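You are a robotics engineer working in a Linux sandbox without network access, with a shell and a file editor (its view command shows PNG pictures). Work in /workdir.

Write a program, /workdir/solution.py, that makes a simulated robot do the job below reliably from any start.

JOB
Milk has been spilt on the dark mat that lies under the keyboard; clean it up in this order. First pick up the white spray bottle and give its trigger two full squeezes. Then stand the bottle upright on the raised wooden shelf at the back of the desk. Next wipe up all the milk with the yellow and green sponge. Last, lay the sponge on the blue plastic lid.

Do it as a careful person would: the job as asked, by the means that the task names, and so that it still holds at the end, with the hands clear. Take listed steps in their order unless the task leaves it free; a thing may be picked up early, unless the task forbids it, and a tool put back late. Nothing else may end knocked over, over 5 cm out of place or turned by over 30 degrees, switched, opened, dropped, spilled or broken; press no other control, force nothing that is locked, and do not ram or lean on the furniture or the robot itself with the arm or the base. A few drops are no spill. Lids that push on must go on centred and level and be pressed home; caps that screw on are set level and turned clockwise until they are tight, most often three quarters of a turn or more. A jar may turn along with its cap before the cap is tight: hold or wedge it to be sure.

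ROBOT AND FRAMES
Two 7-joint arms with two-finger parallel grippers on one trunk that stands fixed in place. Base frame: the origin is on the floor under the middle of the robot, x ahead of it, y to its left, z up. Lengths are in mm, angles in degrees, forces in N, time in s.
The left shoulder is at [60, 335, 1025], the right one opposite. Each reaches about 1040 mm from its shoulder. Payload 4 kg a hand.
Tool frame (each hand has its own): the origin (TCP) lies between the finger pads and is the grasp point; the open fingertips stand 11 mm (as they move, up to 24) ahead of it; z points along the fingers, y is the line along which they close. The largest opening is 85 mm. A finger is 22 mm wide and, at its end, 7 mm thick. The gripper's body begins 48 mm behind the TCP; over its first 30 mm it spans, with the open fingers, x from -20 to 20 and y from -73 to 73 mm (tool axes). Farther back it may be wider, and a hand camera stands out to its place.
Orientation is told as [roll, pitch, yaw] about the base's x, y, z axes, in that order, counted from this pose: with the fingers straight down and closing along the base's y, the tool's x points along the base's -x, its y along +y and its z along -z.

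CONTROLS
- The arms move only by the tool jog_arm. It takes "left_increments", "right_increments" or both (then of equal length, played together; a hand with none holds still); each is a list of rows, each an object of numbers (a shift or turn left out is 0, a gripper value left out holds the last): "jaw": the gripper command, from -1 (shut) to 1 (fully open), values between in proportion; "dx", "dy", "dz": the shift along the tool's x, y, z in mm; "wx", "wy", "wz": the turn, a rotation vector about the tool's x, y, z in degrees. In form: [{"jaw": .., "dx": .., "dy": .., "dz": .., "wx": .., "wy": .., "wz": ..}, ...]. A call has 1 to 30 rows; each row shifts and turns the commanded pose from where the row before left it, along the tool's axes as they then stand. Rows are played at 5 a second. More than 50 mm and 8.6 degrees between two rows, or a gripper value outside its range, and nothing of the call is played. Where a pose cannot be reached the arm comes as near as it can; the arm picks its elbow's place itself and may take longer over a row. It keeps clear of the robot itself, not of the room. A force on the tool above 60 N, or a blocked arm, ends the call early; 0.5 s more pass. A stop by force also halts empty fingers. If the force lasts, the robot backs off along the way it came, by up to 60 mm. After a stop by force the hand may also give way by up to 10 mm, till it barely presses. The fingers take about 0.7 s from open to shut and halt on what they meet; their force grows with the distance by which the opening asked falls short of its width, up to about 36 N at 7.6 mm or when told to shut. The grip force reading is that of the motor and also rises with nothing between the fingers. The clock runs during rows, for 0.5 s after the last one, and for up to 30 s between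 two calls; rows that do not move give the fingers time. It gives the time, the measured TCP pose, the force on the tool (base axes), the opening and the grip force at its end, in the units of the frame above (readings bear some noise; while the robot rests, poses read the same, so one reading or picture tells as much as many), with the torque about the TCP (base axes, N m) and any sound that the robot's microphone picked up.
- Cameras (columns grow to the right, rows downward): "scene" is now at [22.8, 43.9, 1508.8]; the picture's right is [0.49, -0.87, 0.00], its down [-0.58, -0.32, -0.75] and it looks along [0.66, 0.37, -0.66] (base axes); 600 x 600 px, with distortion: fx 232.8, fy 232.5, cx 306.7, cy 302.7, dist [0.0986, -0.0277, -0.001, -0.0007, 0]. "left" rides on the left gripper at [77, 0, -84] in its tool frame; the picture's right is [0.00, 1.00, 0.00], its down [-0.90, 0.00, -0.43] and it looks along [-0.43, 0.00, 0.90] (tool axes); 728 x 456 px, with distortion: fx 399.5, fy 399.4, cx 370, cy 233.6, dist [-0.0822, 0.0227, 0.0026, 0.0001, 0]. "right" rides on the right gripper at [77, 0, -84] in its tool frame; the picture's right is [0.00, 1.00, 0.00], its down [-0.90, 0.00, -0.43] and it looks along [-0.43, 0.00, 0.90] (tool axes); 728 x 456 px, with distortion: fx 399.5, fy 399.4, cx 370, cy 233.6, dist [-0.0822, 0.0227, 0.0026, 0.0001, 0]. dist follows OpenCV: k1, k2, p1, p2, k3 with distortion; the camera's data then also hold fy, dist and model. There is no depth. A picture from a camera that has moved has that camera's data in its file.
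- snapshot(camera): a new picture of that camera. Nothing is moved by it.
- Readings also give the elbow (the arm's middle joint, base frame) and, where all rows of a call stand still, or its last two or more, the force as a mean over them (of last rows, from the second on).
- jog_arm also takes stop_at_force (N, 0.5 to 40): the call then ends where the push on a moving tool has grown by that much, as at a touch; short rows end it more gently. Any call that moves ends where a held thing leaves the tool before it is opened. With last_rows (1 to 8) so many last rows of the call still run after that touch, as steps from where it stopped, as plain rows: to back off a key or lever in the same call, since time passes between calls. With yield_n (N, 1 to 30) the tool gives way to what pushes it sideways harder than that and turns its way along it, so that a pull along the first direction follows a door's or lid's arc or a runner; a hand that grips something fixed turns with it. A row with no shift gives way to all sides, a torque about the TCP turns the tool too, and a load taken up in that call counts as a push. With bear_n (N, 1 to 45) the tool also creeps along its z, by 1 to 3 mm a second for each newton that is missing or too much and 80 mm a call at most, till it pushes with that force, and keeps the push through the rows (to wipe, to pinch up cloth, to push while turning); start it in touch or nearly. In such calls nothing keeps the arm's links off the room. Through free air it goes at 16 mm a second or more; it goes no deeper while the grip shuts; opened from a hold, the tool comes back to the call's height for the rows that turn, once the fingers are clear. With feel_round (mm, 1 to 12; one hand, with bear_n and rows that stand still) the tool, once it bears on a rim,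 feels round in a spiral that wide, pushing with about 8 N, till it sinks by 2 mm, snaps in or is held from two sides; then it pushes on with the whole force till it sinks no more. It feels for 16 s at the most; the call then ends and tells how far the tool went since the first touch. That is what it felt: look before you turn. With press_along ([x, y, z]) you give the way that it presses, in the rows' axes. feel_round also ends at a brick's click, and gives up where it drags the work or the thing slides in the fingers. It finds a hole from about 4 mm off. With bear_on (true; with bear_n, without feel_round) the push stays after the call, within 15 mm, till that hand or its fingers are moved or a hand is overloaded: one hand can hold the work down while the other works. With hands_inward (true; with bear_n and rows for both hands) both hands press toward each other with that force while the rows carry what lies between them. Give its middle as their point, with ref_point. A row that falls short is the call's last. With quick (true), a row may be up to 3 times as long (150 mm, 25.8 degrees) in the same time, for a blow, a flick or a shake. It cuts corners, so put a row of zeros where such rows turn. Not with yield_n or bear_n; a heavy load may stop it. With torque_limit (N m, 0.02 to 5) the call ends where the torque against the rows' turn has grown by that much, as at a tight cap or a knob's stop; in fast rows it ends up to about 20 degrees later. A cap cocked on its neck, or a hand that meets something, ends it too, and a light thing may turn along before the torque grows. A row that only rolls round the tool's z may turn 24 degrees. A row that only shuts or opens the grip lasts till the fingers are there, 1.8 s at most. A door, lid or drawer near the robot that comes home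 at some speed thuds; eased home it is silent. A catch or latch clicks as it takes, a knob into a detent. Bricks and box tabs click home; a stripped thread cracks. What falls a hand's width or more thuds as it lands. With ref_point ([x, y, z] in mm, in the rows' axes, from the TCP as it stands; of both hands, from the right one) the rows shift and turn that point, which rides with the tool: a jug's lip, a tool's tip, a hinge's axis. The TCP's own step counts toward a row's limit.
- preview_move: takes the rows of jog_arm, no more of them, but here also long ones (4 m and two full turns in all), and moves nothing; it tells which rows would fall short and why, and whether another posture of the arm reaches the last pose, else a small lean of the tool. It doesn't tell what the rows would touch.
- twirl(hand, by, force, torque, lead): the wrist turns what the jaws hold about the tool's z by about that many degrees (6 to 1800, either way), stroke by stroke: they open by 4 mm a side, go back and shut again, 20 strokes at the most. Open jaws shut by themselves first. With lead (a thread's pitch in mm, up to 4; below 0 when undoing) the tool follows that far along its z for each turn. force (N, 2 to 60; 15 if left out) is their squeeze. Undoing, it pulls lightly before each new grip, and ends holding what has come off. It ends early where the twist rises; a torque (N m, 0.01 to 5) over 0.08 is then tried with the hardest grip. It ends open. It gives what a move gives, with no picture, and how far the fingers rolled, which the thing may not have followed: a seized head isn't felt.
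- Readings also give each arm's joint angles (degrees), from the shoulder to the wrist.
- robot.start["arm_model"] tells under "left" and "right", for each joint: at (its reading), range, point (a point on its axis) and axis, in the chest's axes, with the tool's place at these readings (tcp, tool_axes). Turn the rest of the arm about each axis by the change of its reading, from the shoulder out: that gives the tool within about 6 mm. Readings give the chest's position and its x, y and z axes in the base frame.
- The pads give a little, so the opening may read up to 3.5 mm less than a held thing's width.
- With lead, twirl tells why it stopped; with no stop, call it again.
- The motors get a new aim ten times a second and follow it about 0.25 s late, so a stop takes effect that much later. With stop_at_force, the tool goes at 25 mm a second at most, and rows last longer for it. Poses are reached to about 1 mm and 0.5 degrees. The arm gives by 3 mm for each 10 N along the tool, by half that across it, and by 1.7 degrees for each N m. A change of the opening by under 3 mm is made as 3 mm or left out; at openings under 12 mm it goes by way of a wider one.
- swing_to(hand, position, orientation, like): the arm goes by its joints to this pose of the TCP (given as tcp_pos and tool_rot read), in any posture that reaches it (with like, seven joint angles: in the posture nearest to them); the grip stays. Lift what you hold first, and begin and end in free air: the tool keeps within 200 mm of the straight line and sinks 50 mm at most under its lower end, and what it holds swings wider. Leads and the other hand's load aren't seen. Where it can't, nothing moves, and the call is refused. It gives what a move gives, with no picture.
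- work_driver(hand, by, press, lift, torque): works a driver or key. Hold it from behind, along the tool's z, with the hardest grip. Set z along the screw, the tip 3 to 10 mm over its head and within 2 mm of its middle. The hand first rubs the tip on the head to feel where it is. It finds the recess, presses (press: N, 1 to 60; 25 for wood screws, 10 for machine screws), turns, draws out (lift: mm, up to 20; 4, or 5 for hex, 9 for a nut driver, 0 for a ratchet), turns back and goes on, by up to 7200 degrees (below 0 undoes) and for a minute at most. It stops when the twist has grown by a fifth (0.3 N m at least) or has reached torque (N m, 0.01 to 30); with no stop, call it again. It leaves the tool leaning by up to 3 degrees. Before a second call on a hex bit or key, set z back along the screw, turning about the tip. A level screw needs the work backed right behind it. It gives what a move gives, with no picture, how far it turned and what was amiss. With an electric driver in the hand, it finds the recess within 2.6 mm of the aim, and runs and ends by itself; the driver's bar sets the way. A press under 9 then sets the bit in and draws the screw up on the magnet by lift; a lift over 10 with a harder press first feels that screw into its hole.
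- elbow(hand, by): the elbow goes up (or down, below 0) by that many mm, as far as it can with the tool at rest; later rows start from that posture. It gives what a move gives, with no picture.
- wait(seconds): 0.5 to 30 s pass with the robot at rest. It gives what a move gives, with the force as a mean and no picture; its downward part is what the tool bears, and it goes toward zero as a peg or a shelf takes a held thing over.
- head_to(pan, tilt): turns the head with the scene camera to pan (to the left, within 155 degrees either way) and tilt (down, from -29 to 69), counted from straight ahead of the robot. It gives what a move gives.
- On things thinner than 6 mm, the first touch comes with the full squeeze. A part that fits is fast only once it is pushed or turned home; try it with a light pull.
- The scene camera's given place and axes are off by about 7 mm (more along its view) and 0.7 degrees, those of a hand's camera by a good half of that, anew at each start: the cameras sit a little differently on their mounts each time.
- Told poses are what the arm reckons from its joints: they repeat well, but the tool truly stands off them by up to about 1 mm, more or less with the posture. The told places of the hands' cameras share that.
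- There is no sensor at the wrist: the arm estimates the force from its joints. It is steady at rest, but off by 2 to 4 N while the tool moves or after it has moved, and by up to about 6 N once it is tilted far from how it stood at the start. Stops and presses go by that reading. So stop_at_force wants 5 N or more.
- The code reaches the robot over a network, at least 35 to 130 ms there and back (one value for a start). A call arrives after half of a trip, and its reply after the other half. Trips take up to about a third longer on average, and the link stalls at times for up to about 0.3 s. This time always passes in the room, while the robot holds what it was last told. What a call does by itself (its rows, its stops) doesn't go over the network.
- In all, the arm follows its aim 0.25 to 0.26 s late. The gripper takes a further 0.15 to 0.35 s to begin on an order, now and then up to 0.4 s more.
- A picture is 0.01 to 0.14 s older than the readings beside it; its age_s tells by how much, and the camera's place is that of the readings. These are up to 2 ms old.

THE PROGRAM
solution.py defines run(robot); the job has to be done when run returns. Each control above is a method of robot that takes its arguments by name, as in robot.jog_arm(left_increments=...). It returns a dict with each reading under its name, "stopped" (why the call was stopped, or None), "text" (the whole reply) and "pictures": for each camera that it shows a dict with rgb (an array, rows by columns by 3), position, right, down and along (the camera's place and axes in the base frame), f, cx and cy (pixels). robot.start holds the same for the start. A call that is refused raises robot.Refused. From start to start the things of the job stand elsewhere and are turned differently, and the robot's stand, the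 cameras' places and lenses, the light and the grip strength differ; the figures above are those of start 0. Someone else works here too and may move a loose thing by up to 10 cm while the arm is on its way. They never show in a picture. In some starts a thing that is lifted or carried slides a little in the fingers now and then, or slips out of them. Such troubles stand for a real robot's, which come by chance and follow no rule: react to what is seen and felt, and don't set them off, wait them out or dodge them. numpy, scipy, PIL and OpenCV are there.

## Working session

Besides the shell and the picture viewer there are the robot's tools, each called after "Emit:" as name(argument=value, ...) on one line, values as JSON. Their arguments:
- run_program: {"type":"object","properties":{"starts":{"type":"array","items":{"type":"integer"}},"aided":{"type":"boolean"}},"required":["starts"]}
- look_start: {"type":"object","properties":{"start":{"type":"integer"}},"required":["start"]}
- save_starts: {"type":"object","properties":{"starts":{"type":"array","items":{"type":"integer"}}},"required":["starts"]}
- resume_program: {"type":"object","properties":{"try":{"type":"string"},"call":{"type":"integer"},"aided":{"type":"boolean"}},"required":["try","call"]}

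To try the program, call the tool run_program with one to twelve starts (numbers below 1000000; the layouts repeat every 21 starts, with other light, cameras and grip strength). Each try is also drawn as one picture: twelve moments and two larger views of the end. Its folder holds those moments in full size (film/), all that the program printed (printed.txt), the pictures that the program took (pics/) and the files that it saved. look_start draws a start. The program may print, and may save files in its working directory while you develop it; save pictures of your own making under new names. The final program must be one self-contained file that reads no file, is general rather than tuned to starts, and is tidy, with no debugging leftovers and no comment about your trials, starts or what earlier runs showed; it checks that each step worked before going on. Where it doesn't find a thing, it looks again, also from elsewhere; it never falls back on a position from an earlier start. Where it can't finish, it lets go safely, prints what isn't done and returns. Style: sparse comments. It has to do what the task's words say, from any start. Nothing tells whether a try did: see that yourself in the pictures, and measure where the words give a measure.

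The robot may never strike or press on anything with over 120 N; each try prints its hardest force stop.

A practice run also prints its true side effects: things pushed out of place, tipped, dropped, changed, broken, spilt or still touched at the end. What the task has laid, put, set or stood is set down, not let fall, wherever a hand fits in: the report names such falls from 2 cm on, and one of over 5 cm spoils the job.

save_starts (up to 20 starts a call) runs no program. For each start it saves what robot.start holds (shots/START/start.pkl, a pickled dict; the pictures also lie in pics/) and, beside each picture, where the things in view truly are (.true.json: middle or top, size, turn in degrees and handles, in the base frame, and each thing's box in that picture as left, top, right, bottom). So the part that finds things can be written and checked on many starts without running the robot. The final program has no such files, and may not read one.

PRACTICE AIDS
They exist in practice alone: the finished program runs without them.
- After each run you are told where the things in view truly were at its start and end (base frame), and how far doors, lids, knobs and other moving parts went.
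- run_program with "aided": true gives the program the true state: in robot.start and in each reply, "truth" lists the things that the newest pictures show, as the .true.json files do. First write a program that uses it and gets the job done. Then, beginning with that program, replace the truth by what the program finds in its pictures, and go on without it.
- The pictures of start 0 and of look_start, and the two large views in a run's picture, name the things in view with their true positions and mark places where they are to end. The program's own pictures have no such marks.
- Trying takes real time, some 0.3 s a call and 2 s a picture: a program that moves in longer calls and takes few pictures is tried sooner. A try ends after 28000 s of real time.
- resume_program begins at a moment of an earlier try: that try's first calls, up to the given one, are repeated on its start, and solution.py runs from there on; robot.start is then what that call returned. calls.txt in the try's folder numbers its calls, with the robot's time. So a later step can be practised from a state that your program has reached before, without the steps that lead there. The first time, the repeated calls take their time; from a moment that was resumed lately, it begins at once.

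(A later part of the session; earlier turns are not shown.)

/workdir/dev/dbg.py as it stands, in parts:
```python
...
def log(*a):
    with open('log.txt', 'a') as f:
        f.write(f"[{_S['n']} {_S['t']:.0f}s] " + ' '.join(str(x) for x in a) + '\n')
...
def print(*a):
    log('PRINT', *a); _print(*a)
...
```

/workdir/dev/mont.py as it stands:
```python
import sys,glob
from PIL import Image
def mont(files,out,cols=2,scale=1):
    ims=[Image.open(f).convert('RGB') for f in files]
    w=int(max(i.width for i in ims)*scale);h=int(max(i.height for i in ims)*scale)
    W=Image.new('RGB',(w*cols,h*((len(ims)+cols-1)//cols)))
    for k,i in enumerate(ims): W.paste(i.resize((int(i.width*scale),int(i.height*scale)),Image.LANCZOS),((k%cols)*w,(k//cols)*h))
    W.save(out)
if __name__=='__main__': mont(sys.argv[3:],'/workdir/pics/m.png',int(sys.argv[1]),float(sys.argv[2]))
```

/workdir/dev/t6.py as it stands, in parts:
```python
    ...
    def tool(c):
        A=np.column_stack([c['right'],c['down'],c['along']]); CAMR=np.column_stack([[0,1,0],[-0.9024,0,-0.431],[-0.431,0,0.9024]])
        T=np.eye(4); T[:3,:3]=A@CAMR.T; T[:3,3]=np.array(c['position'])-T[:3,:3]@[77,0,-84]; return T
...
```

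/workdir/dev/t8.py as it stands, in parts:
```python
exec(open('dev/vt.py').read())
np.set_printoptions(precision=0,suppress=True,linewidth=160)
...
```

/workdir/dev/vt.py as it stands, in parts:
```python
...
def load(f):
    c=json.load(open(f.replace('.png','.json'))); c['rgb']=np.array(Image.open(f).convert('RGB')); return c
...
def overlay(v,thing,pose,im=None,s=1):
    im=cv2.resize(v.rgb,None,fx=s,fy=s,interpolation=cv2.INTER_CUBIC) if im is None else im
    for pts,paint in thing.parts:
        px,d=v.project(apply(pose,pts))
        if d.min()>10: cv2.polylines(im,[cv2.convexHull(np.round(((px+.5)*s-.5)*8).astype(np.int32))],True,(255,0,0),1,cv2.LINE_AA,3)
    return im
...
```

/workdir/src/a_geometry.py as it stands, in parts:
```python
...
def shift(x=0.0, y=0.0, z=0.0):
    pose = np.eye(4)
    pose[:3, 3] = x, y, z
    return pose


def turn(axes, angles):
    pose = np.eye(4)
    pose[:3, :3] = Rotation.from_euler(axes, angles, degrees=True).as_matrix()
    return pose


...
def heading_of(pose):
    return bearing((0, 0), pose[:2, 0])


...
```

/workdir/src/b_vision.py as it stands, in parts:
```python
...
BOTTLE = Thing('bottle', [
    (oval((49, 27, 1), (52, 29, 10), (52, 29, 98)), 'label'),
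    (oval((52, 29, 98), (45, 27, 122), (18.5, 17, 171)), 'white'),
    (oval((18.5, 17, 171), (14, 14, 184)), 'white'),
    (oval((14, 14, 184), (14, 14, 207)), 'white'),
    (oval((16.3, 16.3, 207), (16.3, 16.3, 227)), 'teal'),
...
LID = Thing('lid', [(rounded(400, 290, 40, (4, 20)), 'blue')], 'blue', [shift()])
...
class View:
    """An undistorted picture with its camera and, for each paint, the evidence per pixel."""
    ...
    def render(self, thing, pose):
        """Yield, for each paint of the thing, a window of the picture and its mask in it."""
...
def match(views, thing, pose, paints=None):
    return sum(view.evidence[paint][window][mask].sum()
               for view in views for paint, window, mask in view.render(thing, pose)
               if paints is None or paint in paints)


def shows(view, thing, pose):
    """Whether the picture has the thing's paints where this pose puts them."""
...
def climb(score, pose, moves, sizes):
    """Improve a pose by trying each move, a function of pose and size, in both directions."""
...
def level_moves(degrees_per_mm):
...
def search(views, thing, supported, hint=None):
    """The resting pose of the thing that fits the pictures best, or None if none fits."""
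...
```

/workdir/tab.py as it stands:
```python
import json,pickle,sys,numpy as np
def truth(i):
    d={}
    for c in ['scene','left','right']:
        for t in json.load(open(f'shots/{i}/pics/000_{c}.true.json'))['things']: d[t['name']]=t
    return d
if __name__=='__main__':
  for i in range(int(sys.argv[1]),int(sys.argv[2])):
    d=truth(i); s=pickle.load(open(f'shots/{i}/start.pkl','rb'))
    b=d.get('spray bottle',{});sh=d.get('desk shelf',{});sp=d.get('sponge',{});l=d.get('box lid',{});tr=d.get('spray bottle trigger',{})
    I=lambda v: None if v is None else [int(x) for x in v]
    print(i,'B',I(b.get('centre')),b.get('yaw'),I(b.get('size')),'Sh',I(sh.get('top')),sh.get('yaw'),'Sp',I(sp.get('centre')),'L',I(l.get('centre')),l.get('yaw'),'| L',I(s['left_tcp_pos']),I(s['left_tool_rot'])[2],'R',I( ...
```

Emit:
run_program(starts=[1,60,29,92,3,13,14,20], aided=true)

```text
start 1: the program ran to its end; ended at 241 s after 142 calls; force stops 0; side effects: none; picture: runs/012_start1/film.png
truly, at the start (base frame, mm): spray bottle middle [761.0, 371.0, 840.0], turned 156.0 degrees; spray bottle trigger middle [794.0, 356.0, 930.0], turned to -0.0 degrees (shut 0.0, open 20.0); desk shelf top [884.0, 686.0, 915.0], turned -45.0 degrees; sponge middle [623.0, 179.0, 721.0]; box lid middle [509.0, 481.0, 717.0], turned 45.0 degrees
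truly, at the end (base frame, mm): sponge middle [576.0, 441.0, 742.0]; box lid middle [509.0, 481.0, 717.0], turned 45.0 degrees
truly, parts that move: spray bottle trigger turns from 0 (shut) to 20 (open) degrees: -0 at the start, -0 to 20 on the way, -0 at the end; loudspeaker volume knob turns from 0 (shut) to 270 (open) degrees: 0 at the start, 0 to 0 on the way, 0 at the end; control key slides from 0 (shut) to 4 (open) mm: -0 at the start, -0 to -0 on the way, -0 at the end; shift key slides from 0 (shut) to 4 (open) mm: -0 at the start, -0 to -0 on the way, -0 at the end; function key slides from 0 (shut) to 4 (open) mm: -0 at the start, -0 to -0 on the way, -0 at the end; caps lock key slides from 0 (shut) to 4 (open) mm: -0 at the start, -0 to -0 on the way, -0 at the end; tab key slides from 0 (shut) to 4 (open) mm: -0 at the start, -0 to -0 on the way, -0 at the end; alt key slides from 0 (shut) to 4 (open) mm: -0 at the start, -0 to -0 on the way, -0 at the end

start 60: the program ran to its end; ended at 245 s after 127 calls; force stops 0; side effects: none; picture: runs/012_start60/film.png
truly, at the start (base frame, mm): spray bottle middle [752.0, 343.0, 840.0], turned -27.0 degrees; spray bottle trigger middle [719.0, 360.0, 930.0], turned to -0.0 degrees (shut 0.0, open 20.0); desk shelf top [884.0, 686.0, 915.0], turned -45.0 degrees; sponge middle [588.0, 178.0, 721.0]; box lid middle [509.0, 481.0, 717.0], turned 45.0 degrees
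truly, at the end (base frame, mm): sponge middle [545.0, 463.0, 741.0]; box lid middle [509.0, 481.0, 717.0], turned 45.0 degrees
truly, parts that move: spray bottle trigger turns from 0 (shut) to 20 (open) degrees: -0 at the start, -0 to 20 on the way, -0 at the end; loudspeaker volume knob turns from 0 (shut) to 270 (open) degrees: 0 at the start, 0 to 0 on the way, 0 at the end; control key slides from 0 (shut) to 4 (open) mm: -0 at the start, -0 to -0 on the way, -0 at the end; function key slides from 0 (shut) to 4 (open) mm: -0 at the start, -0 to -0 on the way, -0 at the end; shift key slides from 0 (shut) to 4 (open) mm: -0 at the start, -0 to -0 on the way, -0 at the end; caps lock key slides from 0 (shut) to 4 (open) mm: -0 at the start, -0 to -0 on the way, -0 at the end; alt key slides from 0 (shut) to 4 (open) mm: -0 at the start, -0 to -0 on the way, -0 at the end; letter z key slides from 0 (shut) to 4 (open) mm: -0 at the start, -0 to -0 on the way, -0 at the end

start 29: the program ran to its end; ended at 295 s after 159 calls; force stops 0; side effects: none; picture: runs/012_start29/film.png
truly, at the start (base frame, mm): spray bottle middle [694.0, 268.0, 840.0], turned -48.0 degrees; spray bottle trigger middle [669.0, 295.0, 930.0], turned to -0.0 degrees (shut 0.0, open 20.0); sponge middle [627.0, 80.0, 721.0]; box lid middle [509.0, 410.0, 717.0], turned 45.0 degrees
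truly, at the end (base frame, mm): sponge middle [503.0, 369.0, 741.0]; box lid middle [509.0, 410.0, 717.0], turned 45.0 degrees
truly, parts that move: spray bottle trigger turns from 0 (shut) to 20 (open) degrees: -0 at the start, -0 to 20 on the way, -0 at the end; loudspeaker volume knob turns from 0 (shut) to 270 (open) degrees: 0 at the start, 0 to 0 on the way, 0 at the end; control key slides from 0 (shut) to 4 (open) mm: -0 at the start, -0 to -0 on the way, -0 at the end; shift key slides from 0 (shut) to 4 (open) mm: -0 at the start, -0 to -0 on the way, -0 at the end; function key slides from 0 (shut) to 4 (open) mm: -0 at the start, -0 to -0 on the way, -0 at the end; caps lock key slides from 0 (shut) to 4 (open) mm: -0 at the start, -0 to -0 on the way, -0 at the end; alt key slides from 0 (shut) to 4 (open) mm: -0 at the start, -0 to -0 on the way, -0 at the end; letter z key slides from 0 (shut) to 4 (open) mm: -0 at the start, -0 to -0 on the way, -0 at the end
Trouble while wiping up the milk: the fingers missed the sponge.
Trouble while wiping up the milk: the fingers missed the sponge.

start 92: the program ran to its end; ended at 290 s after 163 calls; force stops 0; side effects: none; picture: runs/012_start92/film.png
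truly, at the start (base frame, mm): spray bottle middle [694.0, 268.0, 840.0], turned -48.0 degrees; spray bottle trigger middle [669.0, 295.0, 930.0], turned to -0.0 degrees (shut 0.0, open 20.0); desk shelf top [884.0, 616.0, 915.0], turned -45.0 degrees; sponge middle [627.0, 80.0, 721.0]; box lid middle [509.0, 410.0, 717.0], turned 45.0 degrees
truly, at the end (base frame, mm): sponge middle [538.0, 388.0, 741.0]; box lid middle [509.0, 410.0, 717.0], turned 45.0 degrees
truly, parts that move: spray bottle trigger turns from 0 (shut) to 20 (open) degrees: -0 at the start, -0 to 20 on the way, -0 at the end; loudspeaker volume knob turns from 0 (shut) to 270 (open) degrees: 0 at the start, 0 to 0 on the way, 0 at the end; control key slides from 0 (shut) to 4 (open) mm: -0 at the start, -0 to -0 on the way, -0 at the end; shift key slides from 0 (shut) to 4 (open) mm: -0 at the start, -0 to -0 on the way, -0 at the end; function key slides from 0 (shut) to 4 (open) mm: -0 at the start, -0 to -0 on the way, -0 at the end; caps lock key slides from 0 (shut) to 4 (open) mm: -0 at the start, -0 to -0 on the way, -0 at the end; alt key slides from 0 (shut) to 4 (open) mm: -0 at the start, -0 to -0 on the way, -0 at the end; tab key slides from 0 (shut) to 4 (open) mm: -0 at the start, -0 to -0 on the way, -0 at the end
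Trouble while laying the sponge on the lid: the sponge does not lie on the lid.

start 3: the program ran to its end; ended at 269 s after 149 calls; force stops 0; side effects: none; picture: runs/012_start3/film.png
truly, at the start (base frame, mm): spray bottle middle [839.0, 370.0, 840.0], turned 44.0 degrees; spray bottle trigger middle [812.0, 345.0, 930.0], turned to -0.0 degrees (shut 0.0, open 20.0); desk shelf top [884.0, 616.0, 915.0], turned -45.0 degrees; sponge middle [618.0, 115.0, 721.0]; box lid middle [509.0, 410.0, 717.0], turned 45.0 degrees
truly, at the end (base frame, mm): sponge middle [501.0, 377.0, 741.0]; box lid middle [509.0, 410.0, 717.0], turned 45.0 degrees
truly, parts that move: spray bottle trigger turns from 0 (shut) to 20 (open) degrees: -0 at the start, -0 to 20 on the way, -0 at the end; loudspeaker volume knob turns from 0 (shut) to 270 (open) degrees: 0 at the start, 0 to 0 on the way, 0 at the end; control key slides from 0 (shut) to 4 (open) mm: -0 at the start, -0 to -0 on the way, -0 at the end; shift key slides from 0 (shut) to 4 (open) mm: -0 at the start, -0 to -0 on the way, -0 at the end; function key slides from 0 (shut) to 4 (open) mm: -0 at the start, -0 to -0 on the way, -0 at the end; alt key slides from 0 (shut) to 4 (open) mm: -0 at the start, -0 to -0 on the way, -0 at the end; caps lock key slides from 0 (shut) to 4 (open) mm: -0 at the start, -0 to -0 on the way, -0 at the end; letter z key slides from 0 (shut) to 4 (open) mm: -0 at the start, -0 to -0 on the way, -0 at the end

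start 13: the program ran to its end; ended at 570 s after 368 calls; force stops 0; side effects: sponge was laid on the spill, not wiped over it; picture: runs/012_start13/film.png
truly, at the start (base frame, mm): spray bottle middle [798.0, 341.0, 840.0], turned 72.0 degrees; spray bottle trigger middle [786.0, 306.0, 930.0], turned to -0.0 degrees (shut 0.0, open 20.0); sponge middle [611.0, 307.0, 721.0]; box lid middle [474.0, 445.0, 717.0], turned 45.0 degrees
truly, at the end (base frame, mm): spray bottle middle [574.0, 176.0, 840.0], turned 125.0 degrees; sponge middle [611.0, 307.0, 721.0]; box lid middle [474.0, 445.0, 717.0], turned 45.0 degrees
truly, parts that move: spray bottle trigger turns from 0 (shut) to 20 (open) degrees: -0 at the start, -0 to 20 on the way, -0 at the end; loudspeaker volume knob turns from 0 (shut) to 270 (open) degrees: 0 at the start, 0 to 0 on the way, 0 at the end; control key slides from 0 (shut) to 4 (open) mm: -0 at the start, -0 to -0 on the way, -0 at the end; volume control dial turns from 0 (shut) to 240 (open) degrees: 120 at the start, 120 to 120 on the way, 120 at the end; caps lock key slides from 0 (shut) to 4 (open) mm: -0 at the start, -0 to -0 on the way, -0 at the end; shift key slides from 0 (shut) to 4 (open) mm: -0 at the start, -0 to -0 on the way, -0 at the end; tab key slides from 0 (shut) to 4 (open) mm: -0 at the start, -0 to -0 on the way, -0 at the end; function key slides from 0 (shut) to 4 (open) mm: -0 at the start, -0 to -0 on the way, -0 at the end
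Trouble while standing the bottle on the shelf: the bottle is never where it was seen.
Trouble while standing the bottle on the shelf: the bottle is never where it was seen.
Trouble while standing the bottle on the shelf: the bottle is never where it was seen.
Trouble while standing the bottle on the shelf: the bottle is never where it was seen.
Trouble while standing the bottle on the shelf: the bottle is never where it was seen.
Trouble while standing the bottle on the shelf: the bottle is never where it was seen.
Not done: standing the bottle on the shelf; wiping up the milk; laying the sponge on the lid; taking the hands away.

start 14: the program ran to its end; ended at 237 s after 132 calls; force stops 0; side effects: none; picture: runs/012_start14/film.png
truly, at the start (base frame, mm): spray bottle middle [732.0, 312.0, 840.0], turned 75.0 degrees; spray bottle trigger middle [722.0, 276.0, 930.0], turned to -0.0 degrees (shut 0.0, open 20.0); desk shelf top [884.0, 616.0, 915.0], turned -45.0 degrees; sponge middle [599.0, 110.0, 721.0]; box lid middle [509.0, 410.0, 717.0], turned 45.0 degrees
truly, at the end (base frame, mm): sponge middle [499.0, 365.0, 741.0]; box lid middle [509.0, 410.0, 717.0], turned 45.0 degrees
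truly, parts that move: spray bottle trigger turns from 0 (shut) to 20 (open) degrees: -0 at the start, -0 to 20 on the way, -0 at the end; loudspeaker volume knob turns from 0 (shut) to 270 (open) degrees: 0 at the start, 0 to 0 on the way, 0 at the end; control key slides from 0 (shut) to 4 (open) mm: -0 at the start, -0 to -0 on the way, -0 at the end; function key slides from 0 (shut) to 4 (open) mm: -0 at the start, -0 to -0 on the way, -0 at the end; shift key slides from 0 (shut) to 4 (open) mm: -0 at the start, -0 to -0 on the way, -0 at the end; alt key slides from 0 (shut) to 4 (open) mm: -0 at the start, -0 to -0 on the way, -0 at the end; caps lock key slides from 0 (shut) to 4 (open) mm: -0 at the start, -0 to -0 on the way, -0 at the end; space key slides from 0 (shut) to 4 (open) mm: -0 at the start, -0 to -0 on the way, -0 at the end

start 20: the program ran to its end; ended at 484 s after 428 calls; force stops 0; side effects: sponge was laid on the spill, not wiped over it; picture: runs/012_start20/film.png
truly, at the start (base frame, mm): spray bottle middle [341.0, -770.0, 840.0], turned 165.0 degrees; spray bottle trigger middle [376.0, -779.0, 930.0], turned to -0.0 degrees (shut 0.0, open 20.0); desk shelf top [686.0, -884.0, 915.0], turned -135.0 degrees; sponge middle [145.0, -552.0, 721.0]; box lid middle [481.0, -509.0, 717.0], turned -45.0 degrees
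truly, at the end (base frame, mm): spray bottle middle [204.0, -667.0, 840.0], turned 35.0 degrees; spray bottle trigger middle [174.0, -688.0, 930.0], turned to -0.0 degrees (shut 0.0, open 20.0); sponge middle [145.0, -552.0, 721.0]
truly, parts that move: spray bottle trigger turns from 0 (shut) to 20 (open) degrees: -0 at the start, -0 to 20 on the way, -0 at the end; loudspeaker volume knob turns from 0 (shut) to 270 (open) degrees: 0 at the start, 0 to 0 on the way, 0 at the end; control key slides from 0 (shut) to 4 (open) mm: -0 at the start, -0 to -0 on the way, -0 at the end; shift key slides from 0 (shut) to 4 (open) mm: -0 at the start, -0 to -0 on the way, -0 at the end; function key slides from 0 (shut) to 4 (open) mm: -0 at the start, -0 to -0 on the way, -0 at the end; caps lock key slides from 0 (shut) to 4 (open) mm: -0 at the start, -0 to -0 on the way, -0 at the end
Trouble while standing the bottle on the shelf: the bottle is never where it was seen.
Trouble while standing the bottle on the shelf: the bottle is never where it was seen.
Trouble while standing the bottle on the shelf: the bottle is never where it was seen.
Trouble while standing the bottle on the shelf: the bottle is never where it was seen.
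Trouble while standing the bottle on the shelf: the bottle is never where it was seen.
Trouble while standing the bottle on the shelf: the bottle is never where it was seen.
Not done: standing the bottle on the shelf; wiping up the milk; laying the sponge on the lid; taking the hands away.
```

```bash
cd /workdir; cat > dev/lg.sh <<'E'
#!/bin/bash
# lg.sh run pattern before after
grep -m1 -B${3:-0} -A${4:-20} -E "$2" /workdir/runs/$1/log.txt | sed 's/stopped in row/row/; s/the force on the tool changed.*//; s/ \+/ /g; s/jog_a //; s/{.stop_at_force.: \([0-9]*\)}/s\1/' | grep -v " snap " | cut -c1-150
E
chmod +x dev/lg.sh; dev/lg.sh 012_start13 shelve 0 16; dev/lg.sh 012_start20 shelve 0 16; dev/lg.sh 012_start29 "fingers missed" 5 3; dev/lg.sh 012_start92 "does not lie" 18 3; ls runs/012_start13/pics | grep png | head -24 | tr '\n' ' '; ls runs/012_start20/pics | grep png | head -20 | tr '\n' ' '
```

```text
[83 148s] shelve
[83 148s] park right
[83 148s] pick bottle
[84 152s] swing l [ 532.1 242.9 1035.6] F [ 0.1 -0.4 1.7] w 85.2 g 0.1 
[85 154s] swing l [ 549.4 290.4 1034.4] F [-1.1 -1.3 2.8] w 85.2 g 0.0 
[86 155s] l 3 [538.4 300.4 932. ] F [ 0.9 -1.5 2.2] w 85.2 g 0.0 
[87 158s] l 6 jaw56 [538.9 300.6 932.2] F [ 1. -2.2 1. ] w 56.4 g 0.1 
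[89 159s] spot bottle NONE 
[89 159s] rise left
[90 161s] l 4 [ 539.3 300.2 1081.7] F [ 0.9 -0.3 2.5] w 56.4 g 0.0 
[91 163s] l 6 [ 349.6 416.8 1102.9] F [ 0. -0.2 0.9] w 56.4 g 0.0 
[93 164s] spot bottle [570.4 179.7 705. ] h124 up0 err [-1.8 1.3 0. ] -0.5
[94 167s] l 7 [538.1 305.2 931.8] F [ 0.2 -0.8 2.1] w 56.4 g 0.1 
[95 168s] l 6 jaw56 [538. 305.1 931.7] F [ 0.8 -0.7 2. ] w 56.4 g 0.0 
[65 118s] shelve
[65 118s] park left
[65 118s] pick bottle
[66 121s] swing r [ 267.1 -625. 1008.8] F [-3.2 2.4 2.2] w 85.2 g 0.1 
[67 124s] swing r [ 316.4 -585.8 1014.9] F [-2.5 2.6 -0.2] w 85.2 g 0.0 
[68 125s] r 3 [ 310.3 -591.6 932.2] F [-2.2 3.7 -0.1] w 85.2 g 0.0 
[69 127s] r 6 jaw56 [ 310.3 -591.5 932.3] F [-1.9 3.8 0. ] w 56.4 g 0.0 
[71 128s] spot bottle [ 206.4 -664.1 705. ] h33 up0 err [-0. 1.2 0. ] -1.6
[72 130s] r 3 [ 257.9 -630.5 913.2] F [-0.9 1.8 2.8] w 55.9 g 0.1 
[74 131s] spot bottle NONE 
[75 133s] r 3 [ 310.8 -590.8 933.1] F [-1.3 2.1 0.6] w 56.4 g 0.0 
[77 134s] spot bottle [ 206.8 -664.2 705. ] h34 up0 err [0.4 1.1 0. ] -0.5
[78 135s] r 1 [ 314. -590.8 931.4] F [-1. 3.1 1.3] w 55.9 g 0.0 
[79 137s] r 6 jaw56 [ 314.1 -591. 931.5] F [-0.9 3.2 1.2] w 55.9 g 0.1 
[84 160s] spot sponge [627.5 81.3 705. ] h92 up0 err [0.5 1.3 0. ] 0.8
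[85 161s] l 2 [626.4 101.1 764.4] F [ 0.2 0.2 -0.1] w 76.4 g 0.1 
[86 163s] l 7 s12 [627.5 80.9 736.8] F [-2.9 -0.8 0.4] w 76.4 g 0.0 
[87 167s] l 6 jaw36 [628.9 81.6 739.9] F [-2.9 -1. 3.9] w 36.3 g 9.4 
[87 167s] PRINT Trouble while wiping up the milk: the fingers missed the sponge.
[87 167s] let_go
[87 167s] release
[88 170s] l 6 jaw76 [628.9 81.9 742. ] F [-1.6 -2.9 1.3] w 76.9 g 0.0 
[104 208s] leftovers []
[104 208s] lay_sponge
[111 213s] place
[112 214s] l 1 [736.5 114.6 812.7] F [-1.3 -0.4 -1.1] w 37.1 g 6.2 
[113 218s] l 15 [595.3 363.9 812.6] F [-1.7 0.2 -1.8] w 37.1 g 6.0 
[113 218s] touch_down
[114 223s] l 24 s5 [595.6 362. 765. ] F [-2.2 1.8 2.5] w 37.1 g 7.3 STOP row 22 (left hand): 
[114 223s] release
[115 226s] l 6 jaw76 [595.8 361.3 763.5] F [-0.6 0.2 -1.2] w 76.4 g 0.0 
[116 227s] l 6 [602.8 453.9 855.9] F [-2.2 0.8 -2. ] w 76.4 g 0.1 
[118 228s] spot sponge [595.1 359.5 725. ] h-96 up0 err [ 1.1 -1.5 -2. ] 0.2
[125 233s] PRINT Trouble while laying the sponge on the lid: the sponge does not lie on the lid.
[125 233s] let_go
[125 233s] lay_sponge
000_left.png 000_right.png 000_scene.png 008_left.png 014_left.png 018_left.png 033_left.png 045_left.png 048_left.png 067_right.png 070_right.png 077_right.png 084_right.png 091_right.png 106_left.png 113_left.png 118_left.png 122_left.png 127_left.png 131_left.png 136_left.png 140_left.png 145_left.png 150_left.png 000_left.png 000_right.png 000_scene.png 008_right.png 020_right.png 023_right.png 044_left.png 047_left.png 053_left.png 061_left.png 068_left.png 084_right.png 091_right.png 095_right.png 098_right.png 103_right.png 106_right.png 109_right.png 114_right.png 117_right.png 
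```

```bash
cd /workdir; ls runs/012_start92/pics | grep png | tr '\n' ' '; A=runs/012_start92/pics; python3 dev/mont.py 3 0.7 runs/012_start13/pics/113_left.png runs/012_start20/pics/095_right.png $(ls $A/*.png | awk -F/ '{n=substr($NF,1,3)+0; if (n>128 && n<150) print}' | head -4)
```

```text
000_left.png 000_right.png 000_scene.png 009_left.png 014_left.png 018_left.png 031_right.png 034_right.png 041_right.png 048_right.png 056_right.png 067_left.png 078_left.png 082_left.png 097_left.png 100_left.png 105_left.png 109_left.png 117_left.png 131_left.png 133_left.png 135_right.png 138_scene.png 146_left.png 148_left.png 150_right.png 153_scene.png 155_left.png 157_right.png 160_scene.png 169_left.png 172_left.png 184_left.png 187_left.png 189_right.png 192_scene.png 
```

View /workdir/pics/m.png

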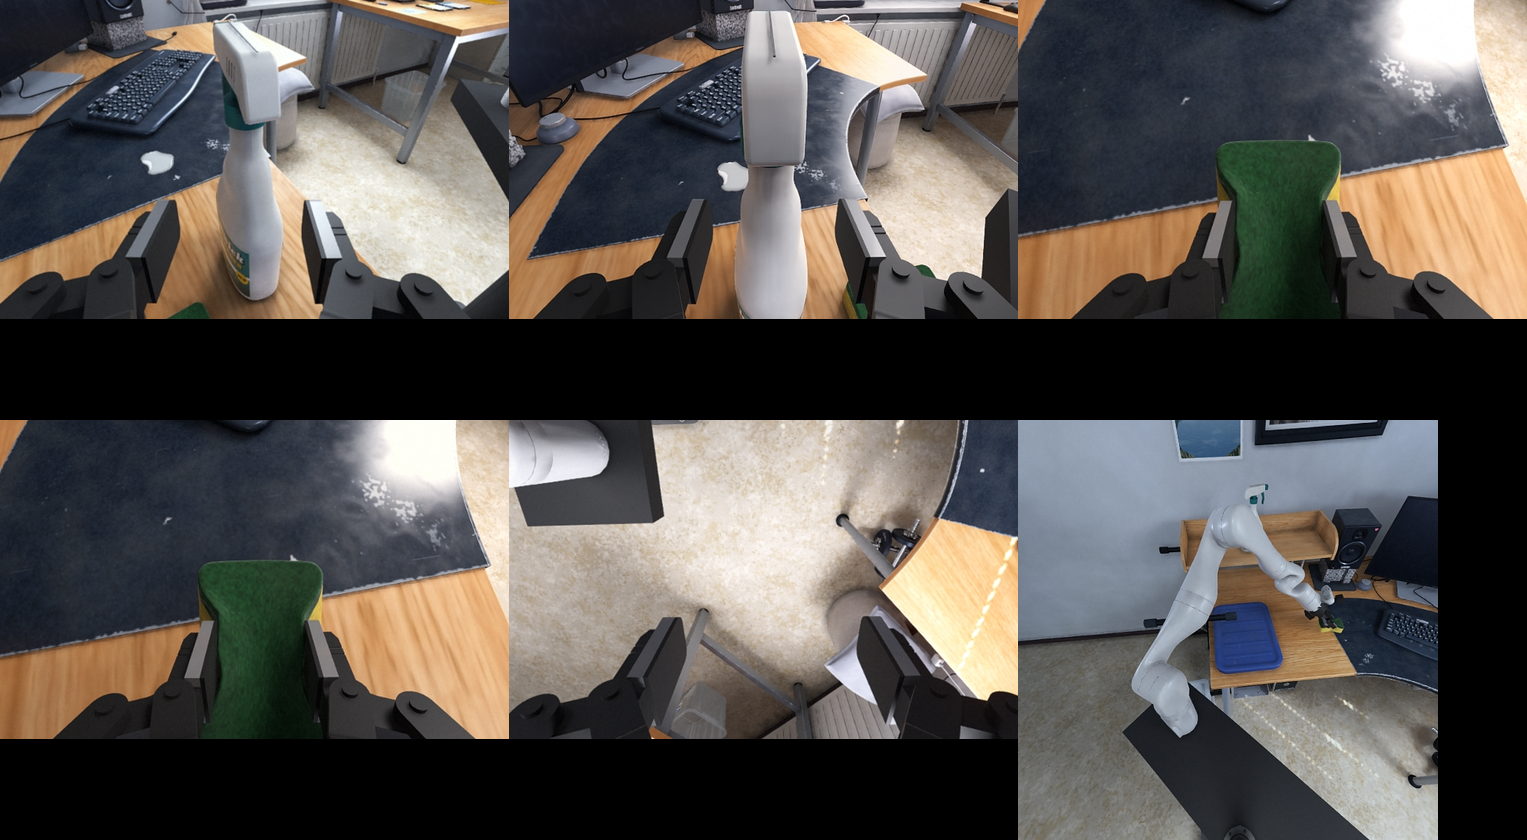

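```bash
cd /workdir; cat >> dev/vt.py <<'E'
import re
np.set_printoptions(precision=1,suppress=True,linewidth=180)
MOUNT=np.column_stack([[0,1,0],[-.9026,0,-.4305],[-.4305,0,.9026]])
def runview(run,name):
    p=load(f'runs/{run}/pics/{name}.png')
    if 'scene' in name: return View(p)
    l=[x for x in open(f'runs/{run}/log.txt') if ' desk [' in x][0]; E=[np.array(eval(x)) for x in re.findall(r'array\((\[.*?\])\)',l)]
    R=np.column_stack([p['right'],p['down'],p['along']])@np.linalg.inv(MOUNT)
    v=View(p,R@E['right' in name]); v.tool=np.eye(4); v.tool[:3,:3]=R; v.tool[:3,3]=np.array(p['position'])-R@[77,0,-84]; return v
def stats(v,thing,pose): return {paint:(int(v.paint[paint][w][m].sum()),int(m.sum())) for paint,w,m in v.render(thing,pose)},round(match([v],thing,pose)),shows(v,thing,pose)
E
cat > dev/t9.py <<'E'
exec(open('dev/vt.py').read())
v=runview('012_start13','113_left'); pose=shift(572,178.4,705)@turn('z',124.5)
pose,s=climb(lambda q:match([v],BOTTLE,q),pose,level_moves(1.5),(3,1.5,.7)); print(pose[:3,3],heading_of(pose),stats(v,BOTTLE,pose))
im=overlay(v,BOTTLE,pose,s=2)[:900,500:1000]
m=np.repeat(cv2.resize((v.paint['teal']*255+v.paint['white']*100).astype(np.uint8),None,fx=2,fy=2,interpolation=0)[:900,500:1000,None],3,2)
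Image.fromarray(np.hstack([im,m])).save('pics/m.png')
fits=[]
V=[runview('012_start92',n) for n in('133_left','135_right','138_scene')]
h=shift(509,410,705)@turn('z',45)
for vs in (V,V[2:]):
  p=search(vs,LID,lambda p,h:h==705,h); print(p[:3,3],heading_of(p),[stats(v,LID,p) for v in vs],[stats(v,LID,h) for v in vs])
V=[runview('012_start92',n) for n in('148_left','150_right','153_scene')]
p=search(V,LID,lambda p,h:h==705,h); print(p[:3,3],heading_of(p),[stats(v,LID,p) for v in V])
E
python3 dev/t9.py; head -3 runs/012_start92/log.txt
```

```text
[570.6 177.5 705. ] 126.74999999999997 ({'label': (3254, 4890), 'teal': (1378, 2028), 'white': (21115, 23349)}, 24662, np.True_)
[546.  411.2 705. ] 45.000000000000014 [({}, 0, False), ({}, 0, False), ({'blue': (7777, 8261)}, 7753, np.True_)] [({}, 0, False), ({}, 0, False), ({'blue': (6867, 8730)}, 5912, np.True_)]
[546.  411.2 705. ] 45.000000000000014 [({'blue': (7777, 8261)}, 7753, np.True_)] [({'blue': (6867, 8730)}, 5912, np.True_)]
[508.9 408.4 705. ] 45.00000000000001 [({'blue': (82686, 192445)}, 77039, np.False_), ({}, 0, False), ({'blue': (6364, 8731)}, 5332, np.True_)]
[0 0s] survey
[0 0s] desk [508.8 408.1   0. ] h45 up0 lid [508.2 406.7 705. ] h45 up0 cam [array([ 1.5, -0.5,  2.5]), array([-1.2, -4. , -3.2])]
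[0 0s] spot bottle [697.1 263.2 705. ] h-49 up0 err [ 1.1 -2.6  0. ] -1.2
```

View /workdir/pics/m.png

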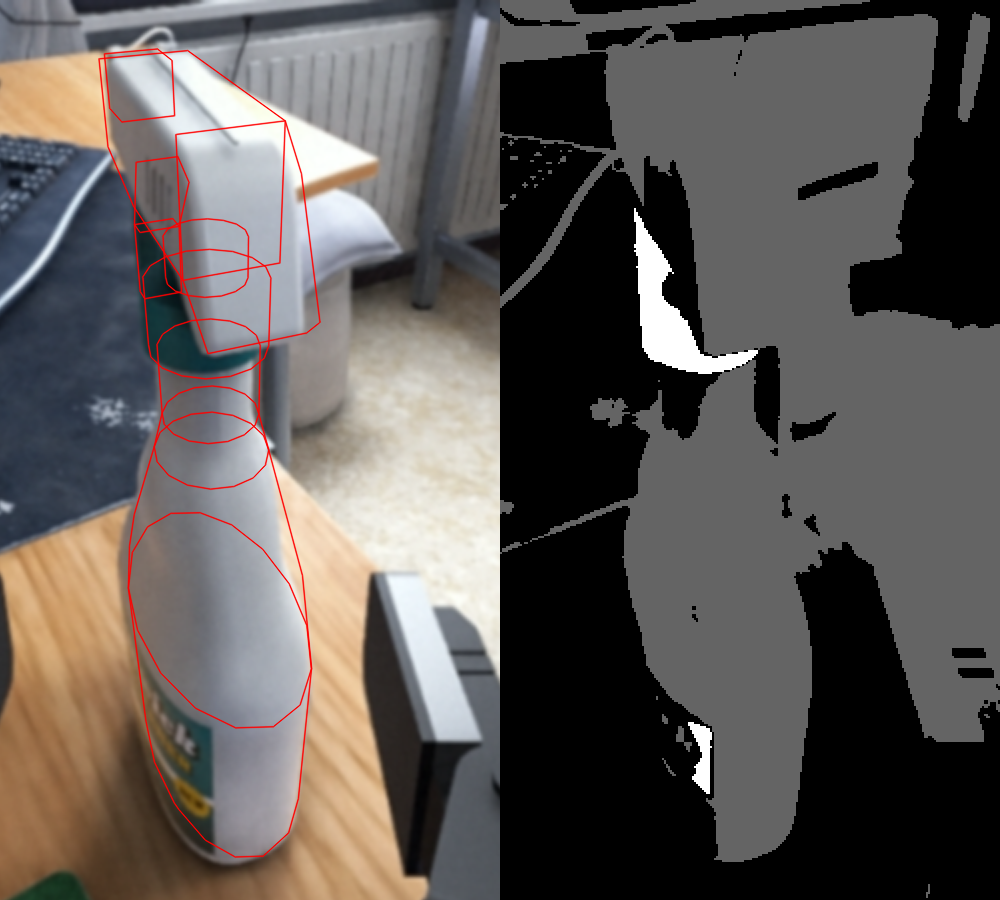

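```bash
cd /workdir; for r in 006_start60 007_start60 007_start29 007_start92; do echo == $r; cut -c1-170 runs/$r/log.txt | head -14; done; for r in 60 29 92; do grep -E "hanging|touch_down" -A1 runs/012_start$r/log.txt | grep -E "hanging|STOP" | sed 's/stopped in row.*//; s/ \+/ /g' | cut -c1-150; done
```

```text
== 006_start60
right move [ 400 -400 1200] err [ 1.  -0.3  0.3] ang 0.3 F [-0.1, 1.5, 0.5] q [-64.7, 15.6, -73.5, 70.8, 15.3, 104.0, 175.6] t 4.1
left swing [666. 387. 981.] err [-0.1  0.1 -0.1] q [-15.3, 33.7, 17.0, 114.6, 72.2, -58.8, -37.8] t 14.7 None
left move [666. 387. 831.] err [-0.7 -0.3 -0.5] ang 0.1 F [-0.7, -1.2, -0.3] q [-16.5, 54.9, 15.5, 115.4, 58.2, -69.2, -17.3] t 16.2
MOVED? [0. 0. 0.] 0.0
left move [695. 372. 810.] err [ 0.8 -0.9  0.5] ang 0.2 F [-1.1, -1.6, -1.9] q [-14.2, 58.2, 13.8, 110.5, 55.0, -66.7, -18.3] t 17.1
MOVED2? [0. 0. 0.]
left move [743. 348. 785.] err [-0.4 -0.1 -0.5] ang 0.2 F [-3.3, -1.3, -1.9] q [-10.3, 62.9, 12.4, 102.3, 50.9, -62.3, -20.9] t 20.1
MOVED3? [0. 0. 0.]
left jaw 0 56.3 24.9 F [-2.2, -2.0, -2.6]
   REL spray bottle [ 55.  -0. -14.] -27.0 0 w 56.3 24.9 t 22.7 [0.29, -0.56, 0.4] 
left move [743. 348. 800.] err [ 1.2 -0.5  1.8] ang 0.1 F [-2.9, -2.9, -2.1] q [-10.3, 60.7, 12.3, 102.9, 51.9, -61.3, -22.0] t 23.5
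   REL spray bottle [ 38.   1. -10.] -27.0 0 w 57.6 0.3 t 23.5 [-0.34, -0.81, 0.45] 
left move [743. 348. 830.] err [-0.7  0.4 -0.8] ang 0.1 F [-2.1, -2.3, -9.6] q [-10.7, 57.0, 12.1, 104.2, 53.8, -59.9, -23.8] t 25.3
   REL spray bottle [ 37.   0. -10.] -27.0 1 w 56.0 24.7 t 25.3 [0.24, -0.35, 0.52] 
== 007_start60
right move [ 400 -400 1200] err [ 0.8 -0.2 -0.2] ang 0.1 F [-1.3, 0.8, -0.1] q [-64.6, 15.7, -73.8, 70.9, 15.4, 104.0, 175.3] t 4.3
left swing [ 709.  365. 1060.] err [-0.2  0.2 -0.1] q [-3.7, 27.2, 17.7, 82.9, -48.2, 49.9, 69.8] t 16.1 None
MOVED? [0. 0. 0.] 0.0
left move [ 720.  359. 1005.] err [-0.2 -0.   0.5] ang 0.3 F [-0.7, -1.5, -2.0] q [-5.0, 31.4, 14.5, 86.1, -52.3, 43.8, 75.4] t 17.1
MOVED2? [0. 0. 0.]
left move [755. 342. 959.] err [ 0.4 -0.3 -0.3] ang 0.2 F [-1.4, -2.4, -0.6] q [-3.2, 38.0, 13.5, 83.5, -56.3, 39.3, 77.9] t 18.5
MOVED3? [0. 0. 0.]
left jaw 0 23.9 25.0 F [-1.3, -2.7, -1.0]
   REL spray bottle [  -3.    2. -118.] -27.0 0 w 23.9 25.0 z 958 t 21.5 
left move [755. 342. 974.] err [-0.1  0.2  0.1] ang 0.1 F [0.2, -0.8, -9.4] q [-2.8, 36.9, 14.5, 82.4, -54.6, 41.0, 75.5] t 22.5
   REL spray bottle [  -3.    2. -119.] -27.0 0 w 23.9 24.7 z 974 t 22.5 
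left move [ 755.  342. 1019.] err [ 0.6 -0.3 -0.9] ang 0.5 F [-1.7, -2.2, -10.1] q [-1.1, 34.3, 17.0, 78.7, -50.3, 45.6, 68.7] t 23.8
   REL spray bottle [  -2.    2. -119.] -27.0 0 w 23.9 25.1 z 1018 t 23.8 
left move [ 695.  341. 1019.] err [-1.1  0.3  0. ] ang 0.3 F [0.3, -0.1, -7.8] q [-2.7, 26.9, 15.0, 90.9, -51.3, 42.5, 74.3] t 25.2
== 007_start29
right move [ 400 -400 1200] err [ 0.2 -0.8  0.5] ang 0.2 F [-2.4, 0.2, -0.1] q [-65.0, 15.7, -74.0, 70.9, 15.4, 104.0, 175.4] t 4.0
left swing [ 662.  304. 1060.] err [0.1 0.2 0.1] q [-4.5, 26.6, 15.7, 83.2, -49.8, 62.2, 86.2] t 17.6 None
MOVED? [0. 0. 0.] 0.0
left move [ 670.  294. 1005.] err [-0.4  0.5 -0.2] ang 0.5 F [-3.3, 0.2, 0.1] q [-4.1, 30.6, 15.0, 88.0, -55.3, 56.4, 94.0] t 18.6
MOVED2? [0. 0. 0.]
left move [696. 266. 959.] err [ 0.5 -0.6  0.4] ang 0.3 F [-4.5, -1.1, 1.2] q [-1.5, 35.8, 12.9, 87.4, -57.9, 49.9, 94.9] t 20.1
MOVED3? [0. 0. 0.]
left jaw 0 23.9 31.0 F [-4.9, -0.1, 1.5]
   REL spray bottle [  -2.    3. -119.] -48.0 0 w 23.9 31.0 z 959 t 23.5 
left move [696. 266. 974.] err [ 0.2 -0.5  0. ] ang 0.1 F [-3.6, -1.3, -8.8] q [-1.3, 34.7, 13.3, 86.4, -56.6, 51.4, 93.0] t 25.1
   REL spray bottle [  -2.    2. -119.] -48.0 0 w 23.9 31.1 z 974 t 25.1 
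left move [ 696.  266. 1019.] err [ 0.6 -0.4 -0.3] ang 0.2 F [-4.2, -0.9, -6.6] q [-0.6, 32.0, 14.7, 82.4, -52.8, 55.9, 86.8] t 26.3
   REL spray bottle [  -2.    3. -119.] -48.0 0 w 23.9 30.7 z 1019 t 26.3 
left move [ 636.  272. 1019.] err [0.6 0.6 1. ] ang 0.5 F [-1.3, -1.8, -7.9] q [-0.5, 25.0, 16.0, 93.8, -53.7, 54.4, 91.6] t 27.6
== 007_start92
right move [ 400 -400 1200] err [-0.3  0.3  0.6] ang 0.2 F [-0.6, 1.0, 0.3] q [-65.0, 15.6, -74.0, 71.0, 15.3, 104.0, 175.5] t 5.0
left swing [ 662.  304. 1060.] err [-0.1  0.3  0.3] q [-37.1, 31.3, -36.8, 81.8, -18.8, 50.2, 65.8] t 17.2 None
MOVED? [0. 0. 0.] 0.0
left move [ 670.  294. 1005.] err [ 0.2 -0.9 -0.3] ang 0.2 F [-1.5, 0.5, 0.7] q [-35.4, 35.3, -36.5, 86.6, -18.7, 41.4, 67.9] t 18.2
MOVED2? [0. 0. 0.]
left move [696. 266. 959.] err [-0.1  0.3 -0.5] ang 0.3 F [-1.9, 1.6, 0.9] q [-29.9, 40.7, -34.9, 86.4, -17.2, 34.7, 67.2] t 19.4
MOVED3? [0. 0. 0.]
left jaw 0 24.2 42.0 F [-2.6, 1.3, 0.3]
   REL spray bottle [  -2.    2. -119.] -48.0 0 w 24.2 42.0 z 959 t 22.3 
left move [696. 266. 974.] err [-0.5 -0.1 -4.4] ang 0.4 F [-2.3, 2.2, -9.0] q [-29.7, 39.8, -34.6, 85.2, -17.2, 36.9, 66.0] t 23.1
   REL spray bottle [  -2.    2. -120.] -48.0 1 w 24.2 41.8 z 970 t 23.1 
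STOP stopped in row 3 (left hand): the held thing left the tool; the commanded pose is now the measured one
left move [ 696.  266. 1019.] err [-0.   0.6  4.3] ang 0.3 F [-1.3, 1.1, -2.1] q [-29.7, 36.2, -34.4, 80.5, -17.1, 44.0, 63.2] t 24.2
   REL spray bottle [  -4.   -1. -183.] -47.0 1 w 0.0 32.0 z 1023 t 24.2 topped in row 3 (left hand): the held thing left the tool; the commanded pose is now the measured
[21 47s] hanging ('[681.3 323. 747.6] h100 up3', 'vs expected', array([-1.4, 8.8, -6.3]), np.float64(2.5)) true [684.0, 311.0, 883.0]
[24 50s] hanging ('[682.6 315.5 747.6] h100 up1', 'vs expected', array([-0.2, 1.4, -6.5]), np.float64(0.5)) true [684.0, 311.0, 883.0]
[41 75s] hanging ('[682.3 317.3 747.1] h100 up1', 'vs expected', array([-0.3, 1.8, -0.5]), np.float64(0.5)) true [684.0, 310.0, 883.0]
[45 87s] jog_a l 25 {'stop_at_force': 5} [633.4 301.2 968.4] F [-1. -1.4 -5. ] w 23.9 g 24.5 STOP 
[68 136s] jog_a l 23 {'stop_at_force': 5} [ 870.8 689.1 1111.3] F [-3.1 -3.9 -4.6] w 29.5 g 24.8 STOP 
[95 182s] jog_a l 17 {'stop_at_force': 5} [788.6 13.9 746.2] F [-2.2 -0.3 2. ] w 38.0 g 7.7 STOP 
[114 230s] jog_a l 25 {'stop_at_force': 5} [544.6 462.2 763. ] F [-2. -0.2 3. ] w 38.0 g 7.1 STOP 
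[23 50s] hanging ('[682. 245.4 751. ] h101 up1', 'vs expected', array([-0.1, 0.7, -3. ]), np.float64(1.0)) true [682.0, 241.0, 885.0]
[26 53s] hanging ('[682.1 244.5 748.6] h101 up1', 'vs expected', array([-0.1, -0.1, -5.5]), np.float64(0.5)) true [682.0, 241.0, 885.0]
[43 79s] hanging ('[682.8 240.7 750. ] h101 up0', 'vs expected', array([ 0.7, -3.8, 1.4]), np.float64(0.5)) true [682.0, 240.0, 885.0]
[47 92s] jog_a l 25 {'stop_at_force': 5} [630.8 233.4 965.1] F [-0.6 -0.6 -3.5] w 23.9 g 30.7 STOP 
[70 139s] jog_a l 24 {'stop_at_force': 5} [ 866.5 620.3 1108.9] F [-6.1 1.2 -3.4] w 30.0 g 30.8 STOP 
[128 230s] jog_a l 17 {'stop_at_force': 5} [784.2 -51. 745.3] F [-2.4 -1.6 3.7] w 37.2 g 7.4 STOP 
[146 278s] jog_a l 25 {'stop_at_force': 5} [502.9 366.1 762.3] F [-3.7 0.4 3.4] w 37.2 g 7.2 STOP 
[24 52s] hanging ('[687.2 247.6 750.4] h99 up1', 'vs expected', array([ 0. , -0.2, -2.5]), np.float64(1.0)) true [688.0, 244.0, 888.0]
[27 55s] hanging ('[687.1 248.6 751. ] h99 up1', 'vs expected', array([-0.1, 0.7, -2. ]), np.float64(1.0)) true [688.0, 244.0, 888.0]
[44 80s] hanging ('[687.3 247.6 751. ] h99 up1', 'vs expected', array([ 0.2, -1. , -0. ]), np.float64(0.0)) true [688.0, 243.0, 889.0]
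[48 92s] jog_a l 24 {'stop_at_force': 5} [637.6 236.6 962.6] F [-0.6 1. -6.7] w 24.2 g 41.9 STOP 
[71 140s] jog_a l 25 {'stop_at_force': 5} [ 870.2 624.4 1114.1] F [-2.6 0. -4.6] w 29.6 g 41.9 STOP 
[96 178s] jog_a l 18 {'stop_at_force': 5} [772.1 -40.7 745.4] F [-3.2 -0.6 1.3] w 37.4 g 7.1 STOP 
[114 223s] jog_a l 24 {'stop_at_force': 5} [595.6 362. 765. ] F [-2.2 1.8 2.5] w 37.1 g 7.3 STOP 
[150 274s] jog_a l 24 {'stop_at_force': 5} [536.4 385.3 759.4] F [-1.7 2.5 2. ] w 37.4 g 7.6 STOP 
```

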